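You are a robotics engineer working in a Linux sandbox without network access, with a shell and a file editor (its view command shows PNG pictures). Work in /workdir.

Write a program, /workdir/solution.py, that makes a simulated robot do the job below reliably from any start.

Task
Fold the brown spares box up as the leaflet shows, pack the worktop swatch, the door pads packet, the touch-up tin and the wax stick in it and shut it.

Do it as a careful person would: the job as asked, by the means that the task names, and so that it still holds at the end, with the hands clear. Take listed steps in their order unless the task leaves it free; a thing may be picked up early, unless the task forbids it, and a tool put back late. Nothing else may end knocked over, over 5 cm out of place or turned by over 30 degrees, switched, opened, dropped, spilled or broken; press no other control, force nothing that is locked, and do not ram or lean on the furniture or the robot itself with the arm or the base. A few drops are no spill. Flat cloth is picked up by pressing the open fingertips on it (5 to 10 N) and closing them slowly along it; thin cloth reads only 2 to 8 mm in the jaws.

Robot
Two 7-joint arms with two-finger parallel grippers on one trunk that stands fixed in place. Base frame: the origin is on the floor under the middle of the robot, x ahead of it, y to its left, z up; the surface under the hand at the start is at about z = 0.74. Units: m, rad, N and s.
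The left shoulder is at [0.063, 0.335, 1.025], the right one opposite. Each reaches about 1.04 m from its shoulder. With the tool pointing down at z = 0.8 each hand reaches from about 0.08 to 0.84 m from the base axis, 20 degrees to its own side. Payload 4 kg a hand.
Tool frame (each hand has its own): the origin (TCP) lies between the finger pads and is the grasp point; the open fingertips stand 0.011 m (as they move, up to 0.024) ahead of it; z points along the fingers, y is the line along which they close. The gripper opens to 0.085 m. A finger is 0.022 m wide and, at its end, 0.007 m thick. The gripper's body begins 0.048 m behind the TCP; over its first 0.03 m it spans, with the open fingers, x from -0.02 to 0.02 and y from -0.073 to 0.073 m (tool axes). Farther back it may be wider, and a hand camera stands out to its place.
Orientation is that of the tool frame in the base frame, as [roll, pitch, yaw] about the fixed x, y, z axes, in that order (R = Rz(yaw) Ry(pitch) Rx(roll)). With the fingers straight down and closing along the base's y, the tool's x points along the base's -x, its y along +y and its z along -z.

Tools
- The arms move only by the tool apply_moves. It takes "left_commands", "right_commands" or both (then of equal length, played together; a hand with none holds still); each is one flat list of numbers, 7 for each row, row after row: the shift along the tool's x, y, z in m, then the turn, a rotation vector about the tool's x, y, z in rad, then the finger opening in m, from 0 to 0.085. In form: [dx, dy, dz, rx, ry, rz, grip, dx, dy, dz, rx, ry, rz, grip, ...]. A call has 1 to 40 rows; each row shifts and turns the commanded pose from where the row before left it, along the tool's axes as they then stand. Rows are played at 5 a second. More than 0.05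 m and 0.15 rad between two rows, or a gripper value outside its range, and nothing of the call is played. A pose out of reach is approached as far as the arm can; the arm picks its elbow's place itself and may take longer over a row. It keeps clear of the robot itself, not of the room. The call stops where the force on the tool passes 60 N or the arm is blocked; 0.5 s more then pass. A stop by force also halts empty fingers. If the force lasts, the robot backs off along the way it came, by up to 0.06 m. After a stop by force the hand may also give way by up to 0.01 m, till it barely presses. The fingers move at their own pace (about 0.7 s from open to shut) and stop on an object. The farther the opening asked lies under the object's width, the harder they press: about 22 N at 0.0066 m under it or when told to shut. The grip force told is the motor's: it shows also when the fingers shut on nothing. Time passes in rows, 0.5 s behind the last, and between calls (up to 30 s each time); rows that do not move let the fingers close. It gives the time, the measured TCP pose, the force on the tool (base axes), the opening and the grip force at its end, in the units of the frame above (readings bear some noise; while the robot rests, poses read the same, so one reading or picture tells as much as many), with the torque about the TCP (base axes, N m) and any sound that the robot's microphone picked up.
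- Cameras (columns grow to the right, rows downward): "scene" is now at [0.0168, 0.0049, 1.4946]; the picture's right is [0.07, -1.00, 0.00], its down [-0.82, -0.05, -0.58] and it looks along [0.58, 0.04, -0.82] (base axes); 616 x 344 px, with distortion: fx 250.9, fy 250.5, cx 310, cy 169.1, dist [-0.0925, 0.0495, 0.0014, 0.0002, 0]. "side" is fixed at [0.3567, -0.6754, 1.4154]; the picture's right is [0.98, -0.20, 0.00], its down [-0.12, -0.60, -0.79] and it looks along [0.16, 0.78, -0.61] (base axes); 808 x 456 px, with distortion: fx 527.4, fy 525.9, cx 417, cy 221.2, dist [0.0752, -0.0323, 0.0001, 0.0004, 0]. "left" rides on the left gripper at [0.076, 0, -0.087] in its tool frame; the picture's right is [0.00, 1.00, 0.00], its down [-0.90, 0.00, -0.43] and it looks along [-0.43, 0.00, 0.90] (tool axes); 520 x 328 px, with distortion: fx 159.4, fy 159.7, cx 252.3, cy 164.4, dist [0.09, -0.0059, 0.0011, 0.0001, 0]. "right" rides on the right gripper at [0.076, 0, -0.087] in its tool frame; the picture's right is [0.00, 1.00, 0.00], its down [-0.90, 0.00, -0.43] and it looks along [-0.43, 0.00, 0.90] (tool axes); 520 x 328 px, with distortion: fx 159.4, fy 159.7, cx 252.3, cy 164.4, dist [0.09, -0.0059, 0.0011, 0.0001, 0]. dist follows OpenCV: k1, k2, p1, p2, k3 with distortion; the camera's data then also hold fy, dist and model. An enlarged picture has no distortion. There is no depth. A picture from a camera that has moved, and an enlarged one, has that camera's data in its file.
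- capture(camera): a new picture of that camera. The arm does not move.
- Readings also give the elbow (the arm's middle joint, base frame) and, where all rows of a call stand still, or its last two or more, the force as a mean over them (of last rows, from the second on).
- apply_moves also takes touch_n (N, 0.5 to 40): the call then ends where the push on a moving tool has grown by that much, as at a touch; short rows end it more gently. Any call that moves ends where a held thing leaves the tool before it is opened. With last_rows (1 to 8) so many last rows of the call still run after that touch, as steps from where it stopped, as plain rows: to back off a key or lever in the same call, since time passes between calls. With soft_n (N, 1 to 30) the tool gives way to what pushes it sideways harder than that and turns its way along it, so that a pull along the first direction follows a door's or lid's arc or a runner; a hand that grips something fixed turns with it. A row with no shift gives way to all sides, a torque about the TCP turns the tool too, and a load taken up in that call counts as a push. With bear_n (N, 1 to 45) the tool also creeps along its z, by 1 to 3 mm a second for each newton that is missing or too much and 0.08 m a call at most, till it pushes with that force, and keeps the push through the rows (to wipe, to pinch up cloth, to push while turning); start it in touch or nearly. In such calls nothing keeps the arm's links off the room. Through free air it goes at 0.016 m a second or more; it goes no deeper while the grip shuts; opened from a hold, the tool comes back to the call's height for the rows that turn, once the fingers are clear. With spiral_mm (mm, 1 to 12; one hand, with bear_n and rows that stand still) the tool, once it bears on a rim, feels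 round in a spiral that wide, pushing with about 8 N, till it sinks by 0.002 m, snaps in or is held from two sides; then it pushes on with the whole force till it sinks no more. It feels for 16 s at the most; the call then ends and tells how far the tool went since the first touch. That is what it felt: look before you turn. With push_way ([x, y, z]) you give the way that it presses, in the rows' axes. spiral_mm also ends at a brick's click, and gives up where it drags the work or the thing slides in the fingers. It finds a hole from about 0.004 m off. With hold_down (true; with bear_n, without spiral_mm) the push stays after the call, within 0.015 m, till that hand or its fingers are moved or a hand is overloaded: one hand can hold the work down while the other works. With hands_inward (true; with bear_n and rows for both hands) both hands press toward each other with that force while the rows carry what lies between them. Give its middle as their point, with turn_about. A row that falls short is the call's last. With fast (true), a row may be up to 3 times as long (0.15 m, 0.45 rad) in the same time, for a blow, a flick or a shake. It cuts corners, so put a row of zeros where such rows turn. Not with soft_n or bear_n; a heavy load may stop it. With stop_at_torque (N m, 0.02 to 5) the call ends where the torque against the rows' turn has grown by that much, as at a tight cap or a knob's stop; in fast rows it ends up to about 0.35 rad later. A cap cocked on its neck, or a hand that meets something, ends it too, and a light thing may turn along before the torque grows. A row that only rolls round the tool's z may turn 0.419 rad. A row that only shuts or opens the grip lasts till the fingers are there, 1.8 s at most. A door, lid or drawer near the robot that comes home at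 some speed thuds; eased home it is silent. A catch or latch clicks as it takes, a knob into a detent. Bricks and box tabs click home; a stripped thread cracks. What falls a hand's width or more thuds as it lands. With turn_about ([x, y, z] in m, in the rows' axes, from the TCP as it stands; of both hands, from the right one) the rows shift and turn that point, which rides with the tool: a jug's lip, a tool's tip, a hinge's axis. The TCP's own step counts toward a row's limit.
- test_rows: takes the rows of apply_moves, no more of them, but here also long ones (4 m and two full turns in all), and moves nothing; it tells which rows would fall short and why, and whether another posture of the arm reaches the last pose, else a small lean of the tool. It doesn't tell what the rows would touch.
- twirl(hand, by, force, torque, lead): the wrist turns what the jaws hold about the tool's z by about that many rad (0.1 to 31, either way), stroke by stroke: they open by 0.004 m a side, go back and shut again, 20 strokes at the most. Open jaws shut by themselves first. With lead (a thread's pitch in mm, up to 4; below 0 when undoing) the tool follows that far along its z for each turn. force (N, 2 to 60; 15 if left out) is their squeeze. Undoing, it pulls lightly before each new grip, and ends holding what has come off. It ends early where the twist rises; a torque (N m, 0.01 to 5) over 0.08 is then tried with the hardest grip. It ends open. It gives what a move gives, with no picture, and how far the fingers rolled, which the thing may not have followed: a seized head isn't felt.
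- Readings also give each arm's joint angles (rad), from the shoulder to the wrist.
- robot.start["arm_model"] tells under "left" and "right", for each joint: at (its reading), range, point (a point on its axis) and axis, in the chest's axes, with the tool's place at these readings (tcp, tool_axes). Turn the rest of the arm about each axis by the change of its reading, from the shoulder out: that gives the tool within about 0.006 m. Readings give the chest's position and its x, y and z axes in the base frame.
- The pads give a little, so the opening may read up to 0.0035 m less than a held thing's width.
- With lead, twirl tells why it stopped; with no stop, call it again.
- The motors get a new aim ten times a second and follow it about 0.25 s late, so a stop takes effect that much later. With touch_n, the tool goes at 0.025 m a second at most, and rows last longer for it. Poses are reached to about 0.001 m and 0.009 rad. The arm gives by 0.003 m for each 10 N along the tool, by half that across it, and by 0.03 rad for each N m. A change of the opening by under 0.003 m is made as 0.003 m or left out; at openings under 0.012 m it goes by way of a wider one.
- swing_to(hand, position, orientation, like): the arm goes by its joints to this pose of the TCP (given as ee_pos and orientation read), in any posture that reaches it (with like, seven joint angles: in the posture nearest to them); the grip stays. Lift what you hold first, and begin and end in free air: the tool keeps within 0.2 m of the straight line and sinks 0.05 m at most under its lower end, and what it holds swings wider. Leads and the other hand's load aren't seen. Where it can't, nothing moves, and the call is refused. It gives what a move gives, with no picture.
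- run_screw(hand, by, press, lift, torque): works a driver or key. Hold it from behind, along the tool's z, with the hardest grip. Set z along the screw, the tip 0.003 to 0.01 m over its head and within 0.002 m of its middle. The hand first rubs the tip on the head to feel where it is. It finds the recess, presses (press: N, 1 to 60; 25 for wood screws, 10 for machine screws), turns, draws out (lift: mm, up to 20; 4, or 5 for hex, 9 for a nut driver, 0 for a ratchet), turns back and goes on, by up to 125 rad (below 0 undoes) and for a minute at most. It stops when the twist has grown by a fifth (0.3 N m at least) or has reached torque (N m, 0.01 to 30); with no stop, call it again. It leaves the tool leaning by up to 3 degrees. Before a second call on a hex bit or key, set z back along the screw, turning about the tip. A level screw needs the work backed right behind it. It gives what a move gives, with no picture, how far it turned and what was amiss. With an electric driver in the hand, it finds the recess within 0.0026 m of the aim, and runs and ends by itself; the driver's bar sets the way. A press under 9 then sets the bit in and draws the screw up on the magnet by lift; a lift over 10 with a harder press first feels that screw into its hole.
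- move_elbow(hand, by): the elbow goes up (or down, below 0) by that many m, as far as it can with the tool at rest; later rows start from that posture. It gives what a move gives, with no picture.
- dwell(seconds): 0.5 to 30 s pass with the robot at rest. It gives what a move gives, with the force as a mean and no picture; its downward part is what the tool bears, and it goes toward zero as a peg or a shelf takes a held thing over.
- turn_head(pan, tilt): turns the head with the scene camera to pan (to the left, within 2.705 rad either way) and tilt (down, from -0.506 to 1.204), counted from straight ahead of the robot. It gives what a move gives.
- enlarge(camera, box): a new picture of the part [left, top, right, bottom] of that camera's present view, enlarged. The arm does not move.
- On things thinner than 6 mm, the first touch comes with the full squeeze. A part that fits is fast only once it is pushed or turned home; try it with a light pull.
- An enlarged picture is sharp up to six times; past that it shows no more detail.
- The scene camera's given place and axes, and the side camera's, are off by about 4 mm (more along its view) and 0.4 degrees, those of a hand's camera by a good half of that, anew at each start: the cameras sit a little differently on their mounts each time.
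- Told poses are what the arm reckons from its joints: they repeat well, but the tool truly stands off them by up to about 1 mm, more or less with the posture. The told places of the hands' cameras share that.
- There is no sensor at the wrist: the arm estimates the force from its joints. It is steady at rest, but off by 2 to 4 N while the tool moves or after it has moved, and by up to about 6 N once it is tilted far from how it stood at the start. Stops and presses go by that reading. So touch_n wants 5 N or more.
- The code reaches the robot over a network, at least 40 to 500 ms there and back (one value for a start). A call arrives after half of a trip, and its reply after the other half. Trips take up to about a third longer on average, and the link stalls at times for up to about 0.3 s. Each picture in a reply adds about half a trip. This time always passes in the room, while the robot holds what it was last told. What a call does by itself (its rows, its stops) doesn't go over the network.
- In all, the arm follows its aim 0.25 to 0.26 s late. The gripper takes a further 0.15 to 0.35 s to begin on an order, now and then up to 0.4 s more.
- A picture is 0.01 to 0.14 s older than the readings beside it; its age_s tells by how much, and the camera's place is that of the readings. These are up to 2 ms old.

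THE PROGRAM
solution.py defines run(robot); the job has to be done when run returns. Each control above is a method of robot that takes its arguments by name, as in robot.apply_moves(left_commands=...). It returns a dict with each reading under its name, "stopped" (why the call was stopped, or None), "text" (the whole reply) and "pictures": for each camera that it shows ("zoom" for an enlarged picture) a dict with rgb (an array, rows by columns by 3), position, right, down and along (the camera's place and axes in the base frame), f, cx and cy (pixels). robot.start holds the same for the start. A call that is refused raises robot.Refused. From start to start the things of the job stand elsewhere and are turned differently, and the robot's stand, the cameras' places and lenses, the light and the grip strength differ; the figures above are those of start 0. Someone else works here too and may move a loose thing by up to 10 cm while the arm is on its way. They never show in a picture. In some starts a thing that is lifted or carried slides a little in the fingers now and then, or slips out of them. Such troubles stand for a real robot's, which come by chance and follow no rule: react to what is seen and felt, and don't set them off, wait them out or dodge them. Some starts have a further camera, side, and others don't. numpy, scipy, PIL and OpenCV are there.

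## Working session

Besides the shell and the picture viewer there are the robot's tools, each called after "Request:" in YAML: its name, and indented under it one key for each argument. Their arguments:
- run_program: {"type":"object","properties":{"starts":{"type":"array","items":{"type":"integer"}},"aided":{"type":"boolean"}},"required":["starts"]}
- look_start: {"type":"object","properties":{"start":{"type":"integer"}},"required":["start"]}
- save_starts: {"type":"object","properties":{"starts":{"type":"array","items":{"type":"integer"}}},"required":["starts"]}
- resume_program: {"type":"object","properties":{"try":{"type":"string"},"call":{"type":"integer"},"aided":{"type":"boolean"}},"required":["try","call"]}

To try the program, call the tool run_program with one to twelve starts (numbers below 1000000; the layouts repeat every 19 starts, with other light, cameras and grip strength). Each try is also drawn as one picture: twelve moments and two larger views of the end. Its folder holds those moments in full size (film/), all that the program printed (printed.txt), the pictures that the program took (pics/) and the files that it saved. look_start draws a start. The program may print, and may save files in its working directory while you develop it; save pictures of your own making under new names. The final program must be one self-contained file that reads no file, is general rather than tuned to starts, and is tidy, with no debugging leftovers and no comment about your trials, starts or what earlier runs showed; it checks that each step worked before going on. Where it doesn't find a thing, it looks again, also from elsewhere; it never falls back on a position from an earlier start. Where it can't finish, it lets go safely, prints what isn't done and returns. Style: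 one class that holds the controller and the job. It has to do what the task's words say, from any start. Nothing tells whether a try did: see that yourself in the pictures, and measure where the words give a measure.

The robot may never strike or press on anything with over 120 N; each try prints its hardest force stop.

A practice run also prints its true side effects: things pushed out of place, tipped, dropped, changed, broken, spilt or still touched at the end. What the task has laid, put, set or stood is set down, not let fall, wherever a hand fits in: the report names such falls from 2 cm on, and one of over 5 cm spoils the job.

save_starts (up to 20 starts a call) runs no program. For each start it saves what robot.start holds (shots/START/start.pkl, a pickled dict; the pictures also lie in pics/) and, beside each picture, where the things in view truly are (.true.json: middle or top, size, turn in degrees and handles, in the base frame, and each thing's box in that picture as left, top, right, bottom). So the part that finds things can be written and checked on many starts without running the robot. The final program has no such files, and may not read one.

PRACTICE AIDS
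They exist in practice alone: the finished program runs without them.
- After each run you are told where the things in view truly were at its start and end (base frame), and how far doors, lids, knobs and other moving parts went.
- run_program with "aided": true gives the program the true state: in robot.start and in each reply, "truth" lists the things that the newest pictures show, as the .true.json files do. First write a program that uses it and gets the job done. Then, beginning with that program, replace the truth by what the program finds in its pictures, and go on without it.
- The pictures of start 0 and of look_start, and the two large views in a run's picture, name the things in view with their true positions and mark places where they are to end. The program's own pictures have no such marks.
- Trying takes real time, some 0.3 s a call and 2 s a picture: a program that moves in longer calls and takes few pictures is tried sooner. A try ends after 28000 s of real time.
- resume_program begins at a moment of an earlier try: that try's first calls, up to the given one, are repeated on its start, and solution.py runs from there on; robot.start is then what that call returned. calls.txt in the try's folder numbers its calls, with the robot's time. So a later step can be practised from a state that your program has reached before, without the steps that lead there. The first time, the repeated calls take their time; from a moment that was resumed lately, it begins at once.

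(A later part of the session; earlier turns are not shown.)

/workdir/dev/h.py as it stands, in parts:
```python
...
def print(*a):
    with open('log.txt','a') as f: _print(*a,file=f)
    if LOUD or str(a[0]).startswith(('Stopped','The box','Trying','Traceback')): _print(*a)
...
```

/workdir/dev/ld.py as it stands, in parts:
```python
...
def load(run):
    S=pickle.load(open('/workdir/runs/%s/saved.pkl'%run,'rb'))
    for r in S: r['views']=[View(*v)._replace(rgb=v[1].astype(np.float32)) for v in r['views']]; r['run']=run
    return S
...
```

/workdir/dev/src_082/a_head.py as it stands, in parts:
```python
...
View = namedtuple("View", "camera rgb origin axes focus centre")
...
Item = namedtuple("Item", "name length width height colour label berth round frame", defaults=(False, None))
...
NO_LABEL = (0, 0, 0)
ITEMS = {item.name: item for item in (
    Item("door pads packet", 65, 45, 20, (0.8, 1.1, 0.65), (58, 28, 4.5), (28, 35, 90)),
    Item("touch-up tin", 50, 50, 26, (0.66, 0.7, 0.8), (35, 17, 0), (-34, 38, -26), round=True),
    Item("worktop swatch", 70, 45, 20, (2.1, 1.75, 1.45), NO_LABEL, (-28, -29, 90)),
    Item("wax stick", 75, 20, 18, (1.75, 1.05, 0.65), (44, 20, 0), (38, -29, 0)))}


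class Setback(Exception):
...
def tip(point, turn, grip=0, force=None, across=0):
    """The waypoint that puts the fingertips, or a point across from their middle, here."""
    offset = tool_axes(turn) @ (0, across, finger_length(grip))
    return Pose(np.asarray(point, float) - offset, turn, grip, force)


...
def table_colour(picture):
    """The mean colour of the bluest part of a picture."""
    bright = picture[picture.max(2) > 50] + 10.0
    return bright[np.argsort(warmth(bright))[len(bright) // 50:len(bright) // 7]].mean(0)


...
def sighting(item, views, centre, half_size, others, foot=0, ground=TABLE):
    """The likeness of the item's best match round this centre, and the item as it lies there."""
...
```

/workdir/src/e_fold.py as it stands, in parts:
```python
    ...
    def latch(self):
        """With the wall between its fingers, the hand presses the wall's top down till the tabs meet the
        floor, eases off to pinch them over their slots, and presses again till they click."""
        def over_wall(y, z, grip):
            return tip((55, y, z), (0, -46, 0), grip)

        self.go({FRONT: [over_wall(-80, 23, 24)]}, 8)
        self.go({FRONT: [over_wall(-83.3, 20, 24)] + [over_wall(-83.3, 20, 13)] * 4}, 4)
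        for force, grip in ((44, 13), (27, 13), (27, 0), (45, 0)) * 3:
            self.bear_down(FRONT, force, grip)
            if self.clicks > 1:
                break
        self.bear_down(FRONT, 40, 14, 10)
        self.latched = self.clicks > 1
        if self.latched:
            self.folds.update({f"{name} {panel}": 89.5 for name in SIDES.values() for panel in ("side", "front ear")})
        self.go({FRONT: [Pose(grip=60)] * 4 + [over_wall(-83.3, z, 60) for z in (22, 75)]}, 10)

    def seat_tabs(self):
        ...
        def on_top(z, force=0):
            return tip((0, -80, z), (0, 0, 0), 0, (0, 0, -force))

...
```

```bash
cd /workdir; for f in t9 t10 t11 ld rv; do echo "--- $f"; cat dev/$f.py; done; ls runs/*/views.pkl
```

```text
--- t9
exec(open('dev/ld.py').read())
F=pickle.load(open('runs/%s/fine.pkl'%sys.argv[1],'rb')); row=[];row2=[]
for f in F:
    if f['foot']==42:
        v=View(*f['views'][0]); v=v._replace(rgb=v.rgb.astype(np.float32)); it=ITEMS[f['name']]; fr=f['r'][1]
        P=plan([v],grid(fr[:2],(80,80),0.5,42+it.height)); im=np.clip(P*90,0,255).astype(np.uint8)[...,::-1].copy()
        c=block(fr,(it.length/2,it.width/2))[[0,2,6,4],:2]-fr[:2]
        cv2.polylines(im,[np.round(c[:,::-1]*2+160).astype(np.int32)],True,(0,255,0),1); row.append(im)
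        row2.append(cv2.resize(np.clip(v.rgb*90,0,255).astype(np.uint8)[...,::-1],(321,202)))
sheet([row,row2],'dev/v.png')
--- t10
exec(open('dev/ld.py').read())
class B(BoxPacker):
    def __init__(s): pass
b=B()
for run in ('064_start1901','064_start1902','064_start1903','064_start1904'):
    S=load(run)
    for r in S:
        f=r['folds']
        if f.get('front',0)>80 and (f.get('flap',0)<10 or f.get('back',0)>10) and r is not S[-1] and r['n']%2:
            t=r['true']; ff={**f,**{k:v for k,v in t.items() if k in('flap','back','lid','far wing','near wing')}}
            o=[]
            for g in (ff,{**ff,'far side':89.5,'near side':89.5,'far front ear':90,'near front ear':90,'front':89.5,'top':88,'inner':92},{**ff,**t}):
                fr,_,_,n=b.fit_box(r['views'],r['box'],g); o+=[fr-r['tbox'],n]
            print(run,r['n'],*o)
    print(fstr(f),'\n',fstr(t))
--- t11
import sys,pickle,numpy as np
sys.path.insert(0,'/workdir')
from solution import *
np.set_printoptions(precision=0,suppress=True)
F=pickle.load(open(sys.argv[1],'rb'))
T=[f for f in F if f['item'][0].startswith(sys.argv[2])]
for f in T[int(sys.argv[3]):int(sys.argv[4])]:
    v=View(*f['view']); v=v._replace(rgb=v.rgb.astype(np.float32)); O=[Item(*o) for o in f['others']]
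    for it in postures(ITEMS[f['item'][0]]):
        print(it.height,it.label,*['%.2f %s'%(lambda r:(r[0],r[1].frame))(sighting(it,[v],(462,-60),(75,75),O,foot,BROWN)) for foot in (3,23)])
--- ld
import pickle,sys,glob,numpy as np,cv2
sys.path.insert(0,'/workdir')
src=''.join(open(f).read() for f in sorted(glob.glob('/workdir/src/[a-z]_*.py')))
exec(src)
np.set_printoptions(precision=1,suppress=True,linewidth=200)
def load(run):
    S=pickle.load(open('/workdir/runs/%s/saved.pkl'%run,'rb'))
    for r in S: r['views']=[View(*v)._replace(rgb=v[1].astype(np.float32)) for v in r['views']]; r['run']=run
    return S
def draw(v,frame,folds,h=420):
    im=np.clip(v.rgb*70,0,255).astype(np.uint8)[...,::-1].copy()
    if frame is not None:
        for rim,_ in fold_up(folds).values():
            cv2.polylines(im,[np.round(project(v,to_world(frame,rim))*16).astype(np.int32)],False,(0,255,0),1,cv2.LINE_AA,4)
    return cv2.resize(im,None,fx=h/im.shape[0],fy=h/im.shape[0],interpolation=cv2.INTER_AREA)
def sheet(rows,name):
    rows=[np.hstack(r) for r in rows]; W=max(r.shape[1] for r in rows)
    cv2.imwrite(name,np.vstack([np.pad(r,((0,0),(0,W-r.shape[1]),(0,0))) for r in rows]))
def fstr(f): return ' '.join('%s=%.0f'%(''.join(w[0] for w in k.split()) if ' ' in k else k,v) for k,v in sorted(f.items()) if abs(v)>1)
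--- rv
import pickle,glob,numpy as np,cv2,sys
exec(open('src/a_head.py').read())
def truepose(T):
    parts={'lid':(0,223.2),'lid flap':(0,328.3),'inner wall':(0,-174.9),'front wall':(0,-114.1),'back wall':(0,114.15)}
    b=T['brown spares box']; P=[(0,0)];Q=[b['centre'][:2]]
    for k,p in parts.items():
        if 'brown spares box '+k in T: P.append(p);Q.append(T['brown spares box '+k]['centre'][:2])
    P=np.array(P,float);Q=np.array(Q)*1000
    r=least_squares(lambda v:(to_world(v,np.c_[P,P[:,0]*0])[:,:2]-Q).ravel(),[*Q[0],b['yaw']])
    return r.x,np.abs(r.fun).max()
if __name__=='__main__':
    tiles=[]
    for f,k,i in (('runs/047_start9','near',0),):
        D,T=pickle.load(open(f+'/views.pkl','rb')); pose,e=truepose(T); print(pose,e)
        for k,i,xr,yr in (('turned',0,(-160,160),(-215,100)),('turned',1,(-160,160),(60,375))):
            name,rgb,o,ax,fo,c=D[k][i]
            X,Y=np.meshgrid(np.arange(*xr,0.42),np.arange(*yr,0.42)); P=to_world(pose,np.stack([X,Y,X*0+3],-1))
            r=(P-o)@ax.T; uv=(r[...,:2]/r[...,2:]*fo+c).astype(np.float32)
            im=cv2.remap(rgb,uv,None,cv2.INTER_CUBIC)
            for x in range(-150,151,50): cv2.line(im,(int((x-xr[0])/.42),0),(int((x-xr[0])/.42),10),(255,255,0))
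            for y in range(-200,400,50): cv2.putText(im,'-%d'%y,(0,int((y-yr[0])/.42)+4),0,.4,(255,255,0))
            tiles.append(im)
    cv2.imwrite('/tmp/m.png',np.hstack(tiles)[:,:,::-1])
runs/047_start9/views.pkl
runs/048_start1900/views.pkl
runs/048_start1907/views.pkl
runs/048_start1911/views.pkl
runs/048_start1913/views.pkl
runs/048_start1917/views.pkl
runs/048_start1918/views.pkl
```

```bash
cd /workdir; cat runs/084_start2009/pics/012_zoom.json; echo; cat > dev/t12.py <<'E'
exec(open('dev/ld.py').read())
import json,os
def rd(f): return cv2.imread(f)[...,::-1]
order=['worktop swatch','door pads packet','touch-up tin','wax stick']
for run in sorted(glob.glob('runs/08[24]_start20*')+glob.glob('runs/07[25]_start19*')+glob.glob('runs/068_start19*')):
    fs=sorted(glob.glob(run+'/pics/*.png')); sc=[f for f in fs if 'scene' in f][1]; z=[f for f in fs if 'zoom' in f][:2]
    tc=table_colour(rd(sc)); V=[]
    for f in z:
        j=json.load(open(f[:-3]+'json'))
        rgb=(cv2.GaussianBlur(rd(f).astype(np.float32),(0,0),0.7)+10)/tc
        V.append(View('scene',rgb.astype(np.float32),np.array(j['position'])*1000-(0,0,740),np.array([j['right'],j['down'],j['along']]),j['f'],(j['cx'],j['cy'])))
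    out=[]
    for o in (list(ITEMS),order):
        found={};s={}
        for n in o:
            s[n],found[n]=sighting(ITEMS[n],V,(640,0),(300,660),list(found.values()))
        out.append((s,found))
    # runner-up for the swatch
    s2=sighting(ITEMS[order[0]],V,(640,0),(300,660),[found[order[0]]])[0]
    print(run[5:],' '.join('%s %.2f/%.2f d%.0f'%(n.split()[-1],out[0][0][n],out[1][0][n],np.linalg.norm(out[0][1][n].frame[:2]-out[1][1][n].frame[:2])) for n in order),'swatch2 %.2f'%s2,flush=True)
E
timeout 570 python dev/t12.py
```

```text
{"position": [0.018, -0.0, 1.4958], "right": [-0.0009, -1.0, 0.0], "down": [-0.8082, 0.0007, -0.5889], "along": [0.5889, -0.0005, -0.8082], "f": 609.3, "cx": 597.2, "cy": 168.6, "age_s": 0.023}
068_start1905 swatch 0.93/0.93 d0 packet 0.92/0.92 d0 tin 0.97/0.97 d0 stick 0.90/0.90 d0 swatch2 0.63
068_start1906 swatch 0.88/0.88 d0 packet 0.90/0.90 d0 tin 0.95/0.95 d0 stick 0.91/0.91 d0 swatch2 0.58
068_start1908 swatch 0.93/0.93 d0 packet 0.91/0.91 d0 tin 0.97/0.97 d0 stick 0.87/0.87 d0 swatch2 0.55
068_start1909 swatch 0.96/0.96 d0 packet 0.93/0.93 d0 tin 0.97/0.97 d0 stick 0.91/0.91 d0 swatch2 0.64
068_start1910 swatch 0.90/0.90 d0 packet 0.91/0.91 d0 tin 0.96/0.96 d0 stick 0.91/0.91 d0 swatch2 0.62
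068_start1912 swatch 0.97/0.97 d0 packet 0.93/0.93 d0 tin 0.97/0.97 d0 stick 0.92/0.92 d0 swatch2 0.62
072_start1905 swatch 0.93/0.93 d0 packet 0.92/0.92 d0 tin 0.97/0.97 d0 stick 0.90/0.90 d0 swatch2 0.63
072_start1906 swatch 0.88/0.88 d0 packet 0.90/0.90 d0 tin 0.95/0.95 d0 stick 0.91/0.91 d0 swatch2 0.58
072_start1911 swatch 0.93/0.93 d0 packet 0.91/0.91 d0 tin 0.96/0.96 d0 stick 0.89/0.89 d0 swatch2 0.71
072_start1913 swatch 0.95/0.95 d0 packet 0.91/0.91 d0 tin 0.97/0.97 d0 stick 0.91/0.91 d0 swatch2 0.62
072_start1914 swatch 0.95/0.95 d0 packet 0.91/0.91 d0 tin 0.97/0.97 d0 stick 0.90/0.90 d0 swatch2 0.59
075_start1915 swatch 0.94/0.94 d0 packet 0.92/0.92 d0 tin 0.97/0.97 d0 stick 0.90/0.90 d0 swatch2 0.62
075_start1916 swatch 0.93/0.93 d0 packet 0.91/0.91 d0 tin 0.98/0.98 d0 stick 0.89/0.89 d0 swatch2 0.61
075_start1917 swatch 0.95/0.95 d0 packet 0.92/0.92 d0 tin 0.96/0.96 d0 stick 0.91/0.91 d0 swatch2 0.64
075_start1918 swatch 0.94/0.94 d0 packet 0.93/0.93 d0 tin 0.96/0.96 d0 stick 0.91/0.91 d0 swatch2 0.64
082_start2000 swatch 0.92/0.92 d0 packet 0.90/0.90 d0 tin 0.96/0.96 d0 stick 0.88/0.88 d0 swatch2 0.60
082_start2001 swatch 0.95/0.95 d0 packet 0.92/0.92 d0 tin 0.95/0.95 d0 stick 0.92/0.92 d0 swatch2 0.63
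082_start2002 swatch 0.93/0.93 d0 packet 0.92/0.92 d0 tin 0.98/0.98 d0 stick 0.91/0.91 d0 swatch2 0.62
082_start2003 swatch 0.95/0.95 d0 packet 0.92/0.92 d0 tin 0.97/0.97 d0 stick 0.91/0.91 d0 swatch2 0.62
082_start2004 swatch 0.94/0.94 d0 packet 0.92/0.92 d0 tin 0.96/0.96 d0 stick 0.90/0.90 d0 swatch2 0.64
082_start2005 swatch 0.91/0.91 d0 packet 0.90/0.90 d0 tin 0.94/0.94 d0 stick 0.91/0.91 d0 swatch2 0.57
084_start2006 swatch 0.95/0.95 d0 packet 0.91/0.91 d0 tin 0.95/0.95 d0 stick 0.90/0.90 d0 swatch2 0.71
084_start2007 swatch 0.94/0.94 d0 packet 0.93/0.93 d0 tin 0.98/0.98 d0 stick 0.91/0.91 d0 swatch2 0.62
084_start2008 swatch 0.96/0.96 d0 packet 0.91/0.91 d0 tin 0.98/0.98 d0 stick 0.92/0.92 d0 swatch2 0.62
084_start2009 swatch 0.97/0.97 d0 packet 0.92/0.92 d0 tin 0.97/0.97 d0 stick 0.91/0.91 d0 swatch2 0.63
```

```bash
cd /workdir; cp -r src dev/src_084; python - <<'E'
import re
p='src/a_head.py'; s=open(p).read()
old='''    Item("door pads packet", 65, 45, 20, (0.8, 1.1, 0.65), (58, 28, 4.5), (28, 35, 90)),
    Item("touch-up tin", 50, 50, 26, (0.66, 0.7, 0.8), (35, 17, 0), (-34, 38, -26), round=True),
    Item("worktop swatch", 70, 45, 20, (2.1, 1.75, 1.45), NO_LABEL, (-28, -29, 90)),
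'''
new='''    Item("worktop swatch", 70, 45, 20, (2.1, 1.75, 1.45), NO_LABEL, (-28, -29, 90)),
    Item("door pads packet", 65, 45, 20, (0.8, 1.1, 0.65), (58, 28, 4.5), (28, 35, 90)),
    Item("touch-up tin", 50, 50, 26, (0.66, 0.7, 0.8), (35, 17, 0), (-34, 43, -44), round=True),
'''
assert old in s; open(p,'w').write(s.replace(old,new))
p='src/e_fold.py'; s=open(p).read()
old='for z in (22, 75)]}, 10)'; assert old in s; s=s.replace(old,'for z in (22, 75)]}, 10, lenient=True)')
old='return tip((0, -80, z), (0, 0, 0), 0, (0, 0, -force))'; assert old in s; s=s.replace(old,old.replace('-80','-79'))
open(p,'w').write(s)
E
dev/mk.sh; diff solution.py dev/solution_084.py; awk 'length>120' solution.py
```

```text
64d63
<     Item("worktop swatch", 70, 45, 20, (2.1, 1.75, 1.45), NO_LABEL, (-28, -29, 90)),
66c65,66
<     Item("touch-up tin", 50, 50, 26, (0.66, 0.7, 0.8), (35, 17, 0), (-34, 43, -44), round=True),
---
>     Item("touch-up tin", 50, 50, 26, (0.66, 0.7, 0.8), (35, 17, 0), (-34, 38, -26), round=True),
>     Item("worktop swatch", 70, 45, 20, (2.1, 1.75, 1.45), NO_LABEL, (-28, -29, 90)),
1105c1105
<         self.go({FRONT: [Pose(grip=60)] * 4 + [over_wall(-83.3, z, 60) for z in (22, 75)]}, 10, lenient=True)
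---
>         self.go({FRONT: [Pose(grip=60)] * 4 + [over_wall(-83.3, z, 60) for z in (22, 75)]}, 10)
1110c1110
<             return tip((0, -79, z), (0, 0, 0), 0, (0, 0, -force))
---
>             return tip((0, -80, z), (0, 0, 0), 0, (0, 0, -force))
```

Request:
run_program:
  starts: [2010,2011,2012]

```text
start 2010: the program ran to its end; ended at 854 s after 475 calls; force stops 0; side effects: none; picture: runs/085_start2010/film.png
truly, at the start (base frame, m): brown spares box middle [0.599, 0.112, 0.741], turned 167.0 degrees; worktop swatch middle [0.795, 0.302, 0.75], turned 44.0 degrees; brown spares box inside top [0.598, 0.111, 0.743], turned 167.0 degrees; door pads packet middle [0.575, -0.324, 0.75], turned -92.0 degrees; touch-up tin middle [0.491, 0.362, 0.753], turned -88.0 degrees; wax stick middle [0.676, 0.381, 0.749], turned -124.0 degrees; brown spares box lid middle [0.547, -0.105, 0.741], turned to 0.0 degrees (shut 90.0, open 0.0); brown spares box lid flap middle [0.523, -0.207, 0.741], turned to 0.0 degrees (shut 90.0, open 0.0); brown spares box right front ear middle [0.509, 0.249, 0.741], turned to -0.0 degrees (shut 90.0, open 0.0); brown spares box right lid wing middle [0.441, -0.083, 0.741], turned to 0.0 degrees (shut 90.0, open 0.0); brown spares box left lid wing middle [0.652, -0.133, 0.741], turned to 0.0 degrees (shut 90.0, open 0.0); brown spares box back wall middle [0.572, 0.001, 0.741], turned to -0.0 degrees (shut 90.0, open 0.0); brown spares box right side middle [0.483, 0.14, 0.741], turned to 0.0 degrees (shut 90.0, open 0.0); brown spares box right back ear middle [0.457, 0.03, 0.741], turned to 0.0 degrees (shut 90.0, open 0.0); brown spares box wall top middle [0.632, 0.254, 0.741], turned to -0.0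 degrees (shut 90.0, open 0.0); brown spares box left back ear middle [0.689, -0.025, 0.741], turned to 0.0 degrees (shut 90.0, open 0.0)
truly, at the end (base frame, m): brown spares box middle [0.462, 0.064, 0.741], turned -179.0 degrees; worktop swatch middle [0.433, 0.094, 0.753], turned 91.0 degrees; brown spares box inside top [0.462, 0.063, 0.743], turned -179.0 degrees; door pads packet middle [0.49, 0.03, 0.753], turned -89.0 degrees; touch-up tin middle [0.427, 0.019, 0.756], turned -43.0 degrees; wax stick middle [0.5, 0.094, 0.752], turned -179.0 degrees; brown spares box wall top middle [0.46, 0.148, 0.797], turned to 87.0 degrees (shut 90.0, open 0.0); brown spares box front wall middle [0.46, 0.151, 0.769], turned to 89.5 degrees (shut 90.0, open 0.0); brown spares box inner wall middle [0.46, 0.144, 0.77], turned to 92.3 degrees (shut 90.0, open 0.0); brown spares box right front ear middle [0.398, 0.147, 0.769], turned to 89.6 degrees (shut 90.0, open 0.0); brown spares box lid flap middle [0.461, 0.14, 0.767], turned to 87.9 degrees (shut 90.0, open 0.0); brown spares box left front ear middle [0.523, 0.148, 0.769], turned to 89.6 degrees (shut 90.0, open 0.0); brown spares box lid middle [0.462, 0.059, 0.793], turned to 92.3 degrees (shut 90.0, open 0.0); brown spares box right lid wing middle [0.376, 0.061, 0.772], turned to 94.9 degrees (shut 90.0, open 0.0); brown spares box right side middle [0.37, 0.063, 0.769], turned to 89.5 degrees (shut 90.0, open 0.0); brown spares box left lid wing middle [0.546, 0.063, 0.772], turned to 97.4 degrees (shut 90.0, open 0.0)
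truly, parts that move: brown spares box lid turns from 90 (shut) to 0 (open) degrees: 0 at the start, -0.2 to 92.3 on the way, 92.3 at the end; brown spares box lid flap turns from 90 (shut) to 0 (open) degrees: 0 at the start, 0 to 102.6 on the way, 87.9 at the end; brown spares box right front ear turns from 90 (shut) to 0 (open) degrees: -0 at the start, -38.3 to 160 on the way, 89.6 at the end; brown spares box right lid wing turns from 90 (shut) to 0 (open) degrees: 0 at the start, 0 to 165.8 on the way, 94.9 at the end; brown spares box left lid wing turns from 90 (shut) to 0 (open) degrees: 0 at the start, 0 to 170.7 on the way, 97.4 at the end; brown spares box back wall turns from 90 (shut) to 0 (open) degrees: -0 at the start, -0.1 to 90.5 on the way, 90 at the end; brown spares box right side turns from 90 (shut) to 0 (open) degrees: 0 at the start, -0.1 to 149.4 on the way, 89.5 at the end; brown spares box right back ear turns from 90 (shut) to 0 (open) degrees: 0 at the start, -38.3 to 161.2 on the way, 89.6 at the end
The box is folded, packed and shut.

start 2011: the program ran to its end; ended at 908 s after 463 calls; force stops 0; side effects: none; picture: runs/085_start2011/film.png
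truly, at the start (base frame, m): brown spares box middle [0.543, 0.092, 0.741], turned -159.0 degrees; worktop swatch middle [0.57, 0.36, 0.75], turned 15.0 degrees; brown spares box inside top [0.543, 0.09, 0.743], turned -159.0 degrees; door pads packet middle [0.644, -0.406, 0.75], turned 126.0 degrees; touch-up tin middle [0.453, 0.357, 0.753], turned 178.0 degrees; wax stick middle [0.585, 0.482, 0.749], turned -127.0 degrees; brown spares box inner wall middle [0.48, 0.256, 0.741], turned to -0.0 degrees (shut 90.0, open 0.0); brown spares box left front ear middle [0.613, 0.239, 0.741], turned to -0.0 degrees (shut 90.0, open 0.0); brown spares box wall top middle [0.491, 0.227, 0.741], turned to -0.0 degrees (shut 90.0, open 0.0); brown spares box front wall middle [0.502, 0.198, 0.741], turned to -0.0 degrees (shut 90.0, open 0.0); brown spares box right side middle [0.431, 0.049, 0.741], turned to 0.0 degrees (shut 90.0, open 0.0); brown spares box right back ear middle [0.472, -0.056, 0.741], turned to 0.0 degrees (shut 90.0, open 0.0); brown spares box left side middle [0.654, 0.134, 0.741], turned to 0.0 degrees (shut 90.0, open 0.0); brown spares box right front ear middle [0.391, 0.154, 0.741], turned to -0.0 degrees (shut 90.0, open 0.0); brown spares box right lid wing middle [0.522, -0.159, 0.741], turned to 0.0 degrees (shut 90.0, open 0.0); brown spares box back wall middle [0.583, -0.015, 0.741], turned to -0.0 degrees (shut 90.0, open 0.0)
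truly, at the end (base frame, m): brown spares box middle [0.464, 0.071, 0.741], turned 180.0 degrees; worktop swatch middle [0.436, 0.1, 0.753], turned 90.0 degrees; brown spares box inside top [0.464, 0.069, 0.743], turned 180.0 degrees; door pads packet middle [0.491, 0.035, 0.753], turned 90.0 degrees; touch-up tin middle [0.43, 0.028, 0.756], turned -135.0 degrees; wax stick middle [0.504, 0.099, 0.752], turned 180.0 degrees; brown spares box wall top middle [0.464, 0.155, 0.797], turned to 89.3 degrees (shut 90.0, open 0.0); brown spares box front wall middle [0.464, 0.158, 0.769], turned to 89.5 degrees (shut 90.0, open 0.0); brown spares box right front ear middle [0.402, 0.155, 0.769], turned to 89.6 degrees (shut 90.0, open 0.0); brown spares box inner wall middle [0.464, 0.151, 0.769], turned to 90.0 degrees (shut 90.0, open 0.0); brown spares box lid flap middle [0.464, 0.147, 0.767], turned to 87.9 degrees (shut 90.0, open 0.0); brown spares box left front ear middle [0.527, 0.154, 0.769], turned to 89.6 degrees (shut 90.0, open 0.0); brown spares box lid middle [0.464, 0.066, 0.793], turned to 92.3 degrees (shut 90.0, open 0.0); brown spares box right lid wing middle [0.379, 0.069, 0.772], turned to 96.7 degrees (shut 90.0, open 0.0); brown spares box right side middle [0.372, 0.072, 0.769], turned to 89.5 degrees (shut 90.0, open 0.0); brown spares box left lid wing middle [0.548, 0.068, 0.772], turned to 98.8 degrees (shut 90.0, open 0.0)
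truly, parts that move: brown spares box inner wall turns from 90 (shut) to 0 (open) degrees: -0 at the start, -0 to 125.6 on the way, 90 at the end; brown spares box left front ear turns from 90 (shut) to 0 (open) degrees: -0 at the start, -46.9 to 159.9 on the way, 89.6 at the end; brown spares box wall top turns from 90 (shut) to 0 (open) degrees: -0 at the start, -0 to 93.9 on the way, 89.3 at the end; brown spares box front wall turns from 90 (shut) to 0 (open) degrees: -0 at the start, -0 to 90.8 on the way, 89.5 at the end; brown spares box right side turns from 90 (shut) to 0 (open) degrees: 0 at the start, -0.1 to 149.6 on the way, 89.5 at the end; brown spares box right back ear turns from 90 (shut) to 0 (open) degrees: 0 at the start, -39 to 161.2 on the way, 89.6 at the end; brown spares box left side turns from 90 (shut) to 0 (open) degrees: 0 at the start, 0 to 151.7 on the way, 89.1 at the end; brown spares box right front ear turns from 90 (shut) to 0 (open) degrees: -0 at the start, -39.1 to 160 on the way, 89.6 at the end
The box is folded, packed and shut.

start 2012: the program ran to its end; ended at 879 s after 470 calls; force stops 0; side effects: none; picture: runs/085_start2012/film.png
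truly, at the start (base frame, m): brown spares box middle [0.51, 0.115, 0.741], turned -152.0 degrees; worktop swatch middle [0.569, 0.366, 0.75], turned 22.0 degrees; brown spares box inside top [0.511, 0.113, 0.743], turned -152.0 degrees; door pads packet middle [0.588, -0.403, 0.75], turned -162.0 degrees; touch-up tin middle [0.737, 0.378, 0.753], turned -136.0 degrees; wax stick middle [0.77, 0.272, 0.749], turned 19.0 degrees; brown spares box right back ear middle [0.457, -0.04, 0.741], turned to 0.0 degrees (shut 90.0, open 0.0); brown spares box right side middle [0.404, 0.06, 0.741], turned to 0.0 degrees (shut 90.0, open 0.0); brown spares box left front ear middle [0.563, 0.27, 0.741], turned to -0.0 degrees (shut 90.0, open 0.0); brown spares box inner wall middle [0.428, 0.27, 0.741], turned to -0.0 degrees (shut 90.0, open 0.0); brown spares box right lid wing middle [0.519, -0.136, 0.741], turned to 0.0 degrees (shut 90.0, open 0.0); brown spares box wall top middle [0.442, 0.243, 0.741], turned to -0.0 degrees (shut 90.0, open 0.0); brown spares box right front ear middle [0.352, 0.159, 0.741], turned to -0.0 degrees (shut 90.0, open 0.0); brown spares box back wall middle [0.563, 0.014, 0.741], turned to -0.0 degrees (shut 90.0, open 0.0); brown spares box front wall middle [0.457, 0.216, 0.741], turned to -0.0 degrees (shut 90.0, open 0.0); brown spares box lid middle [0.614, -0.083, 0.741], turned to 0.0 degrees (shut 90.0, open 0.0)
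truly, at the end (base frame, m): brown spares box middle [0.465, 0.063, 0.741], turned -179.0 degrees; worktop swatch middle [0.437, 0.094, 0.753], turned 91.0 degrees; brown spares box inside top [0.465, 0.061, 0.743], turned -179.0 degrees; door pads packet middle [0.493, 0.028, 0.753], turned 91.0 degrees; touch-up tin middle [0.432, 0.022, 0.756], turned -104.0 degrees; wax stick middle [0.504, 0.094, 0.752], turned 0.0 degrees; brown spares box wall top middle [0.464, 0.146, 0.796], turned to 90.8 degrees (shut 90.0, open 0.0); brown spares box front wall middle [0.464, 0.15, 0.769], turned to 89.5 degrees (shut 90.0, open 0.0); brown spares box right front ear middle [0.402, 0.145, 0.769], turned to 89.6 degrees (shut 90.0, open 0.0); brown spares box inner wall middle [0.464, 0.142, 0.769], turned to 88.5 degrees (shut 90.0, open 0.0); brown spares box lid flap middle [0.464, 0.139, 0.767], turned to 87.8 degrees (shut 90.0, open 0.0); brown spares box left front ear middle [0.527, 0.147, 0.769], turned to 89.6 degrees (shut 90.0, open 0.0); brown spares box lid middle [0.465, 0.058, 0.793], turned to 92.3 degrees (shut 90.0, open 0.0); brown spares box right lid wing middle [0.38, 0.059, 0.772], turned to 96.0 degrees (shut 90.0, open 0.0); brown spares box right side middle [0.373, 0.062, 0.769], turned to 89.5 degrees (shut 90.0, open 0.0); brown spares box left lid wing middle [0.549, 0.061, 0.772], turned to 98.2 degrees (shut 90.0, open 0.0)
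truly, parts that move: brown spares box right back ear turns from 90 (shut) to 0 (open) degrees: 0 at the start, -44.4 to 160.5 on the way, 89.6 at the end; brown spares box right side turns from 90 (shut) to 0 (open) degrees: 0 at the start, 0 to 151 on the way, 89.5 at the end; brown spares box left front ear turns from 90 (shut) to 0 (open) degrees: -0 at the start, -42.7 to 158.2 on the way, 89.6 at the end; brown spares box inner wall turns from 90 (shut) to 0 (open) degrees: -0 at the start, -0 to 124.9 on the way, 88.5 at the end; brown spares box right lid wing turns from 90 (shut) to 0 (open) degrees: 0 at the start, 0 to 167.2 on the way, 96 at the end; brown spares box wall top turns from 90 (shut) to 0 (open) degrees: -0 at the start, -0 to 93.6 on the way, 90.8 at the end; brown spares box right front ear turns from 90 (shut) to 0 (open) degrees: -0 at the start, -44.5 to 159.8 on the way, 89.6 at the end; brown spares box back wall turns from 90 (shut) to 0 (open) degrees: -0 at the start, -0.1 to 90.5 on the way, 90 at the end
The box is folded, packed and shut.
```

```bash
cd /workdir; diff solution.py runs/085_start2012/solution.py && echo "same as tried"; cp solution.py dev/solution_085.py; cp -r src dev/src_085; ls runs | tail -4
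```

```text
same as tried
084_start2009
085_start2010
085_start2011
085_start2012
```

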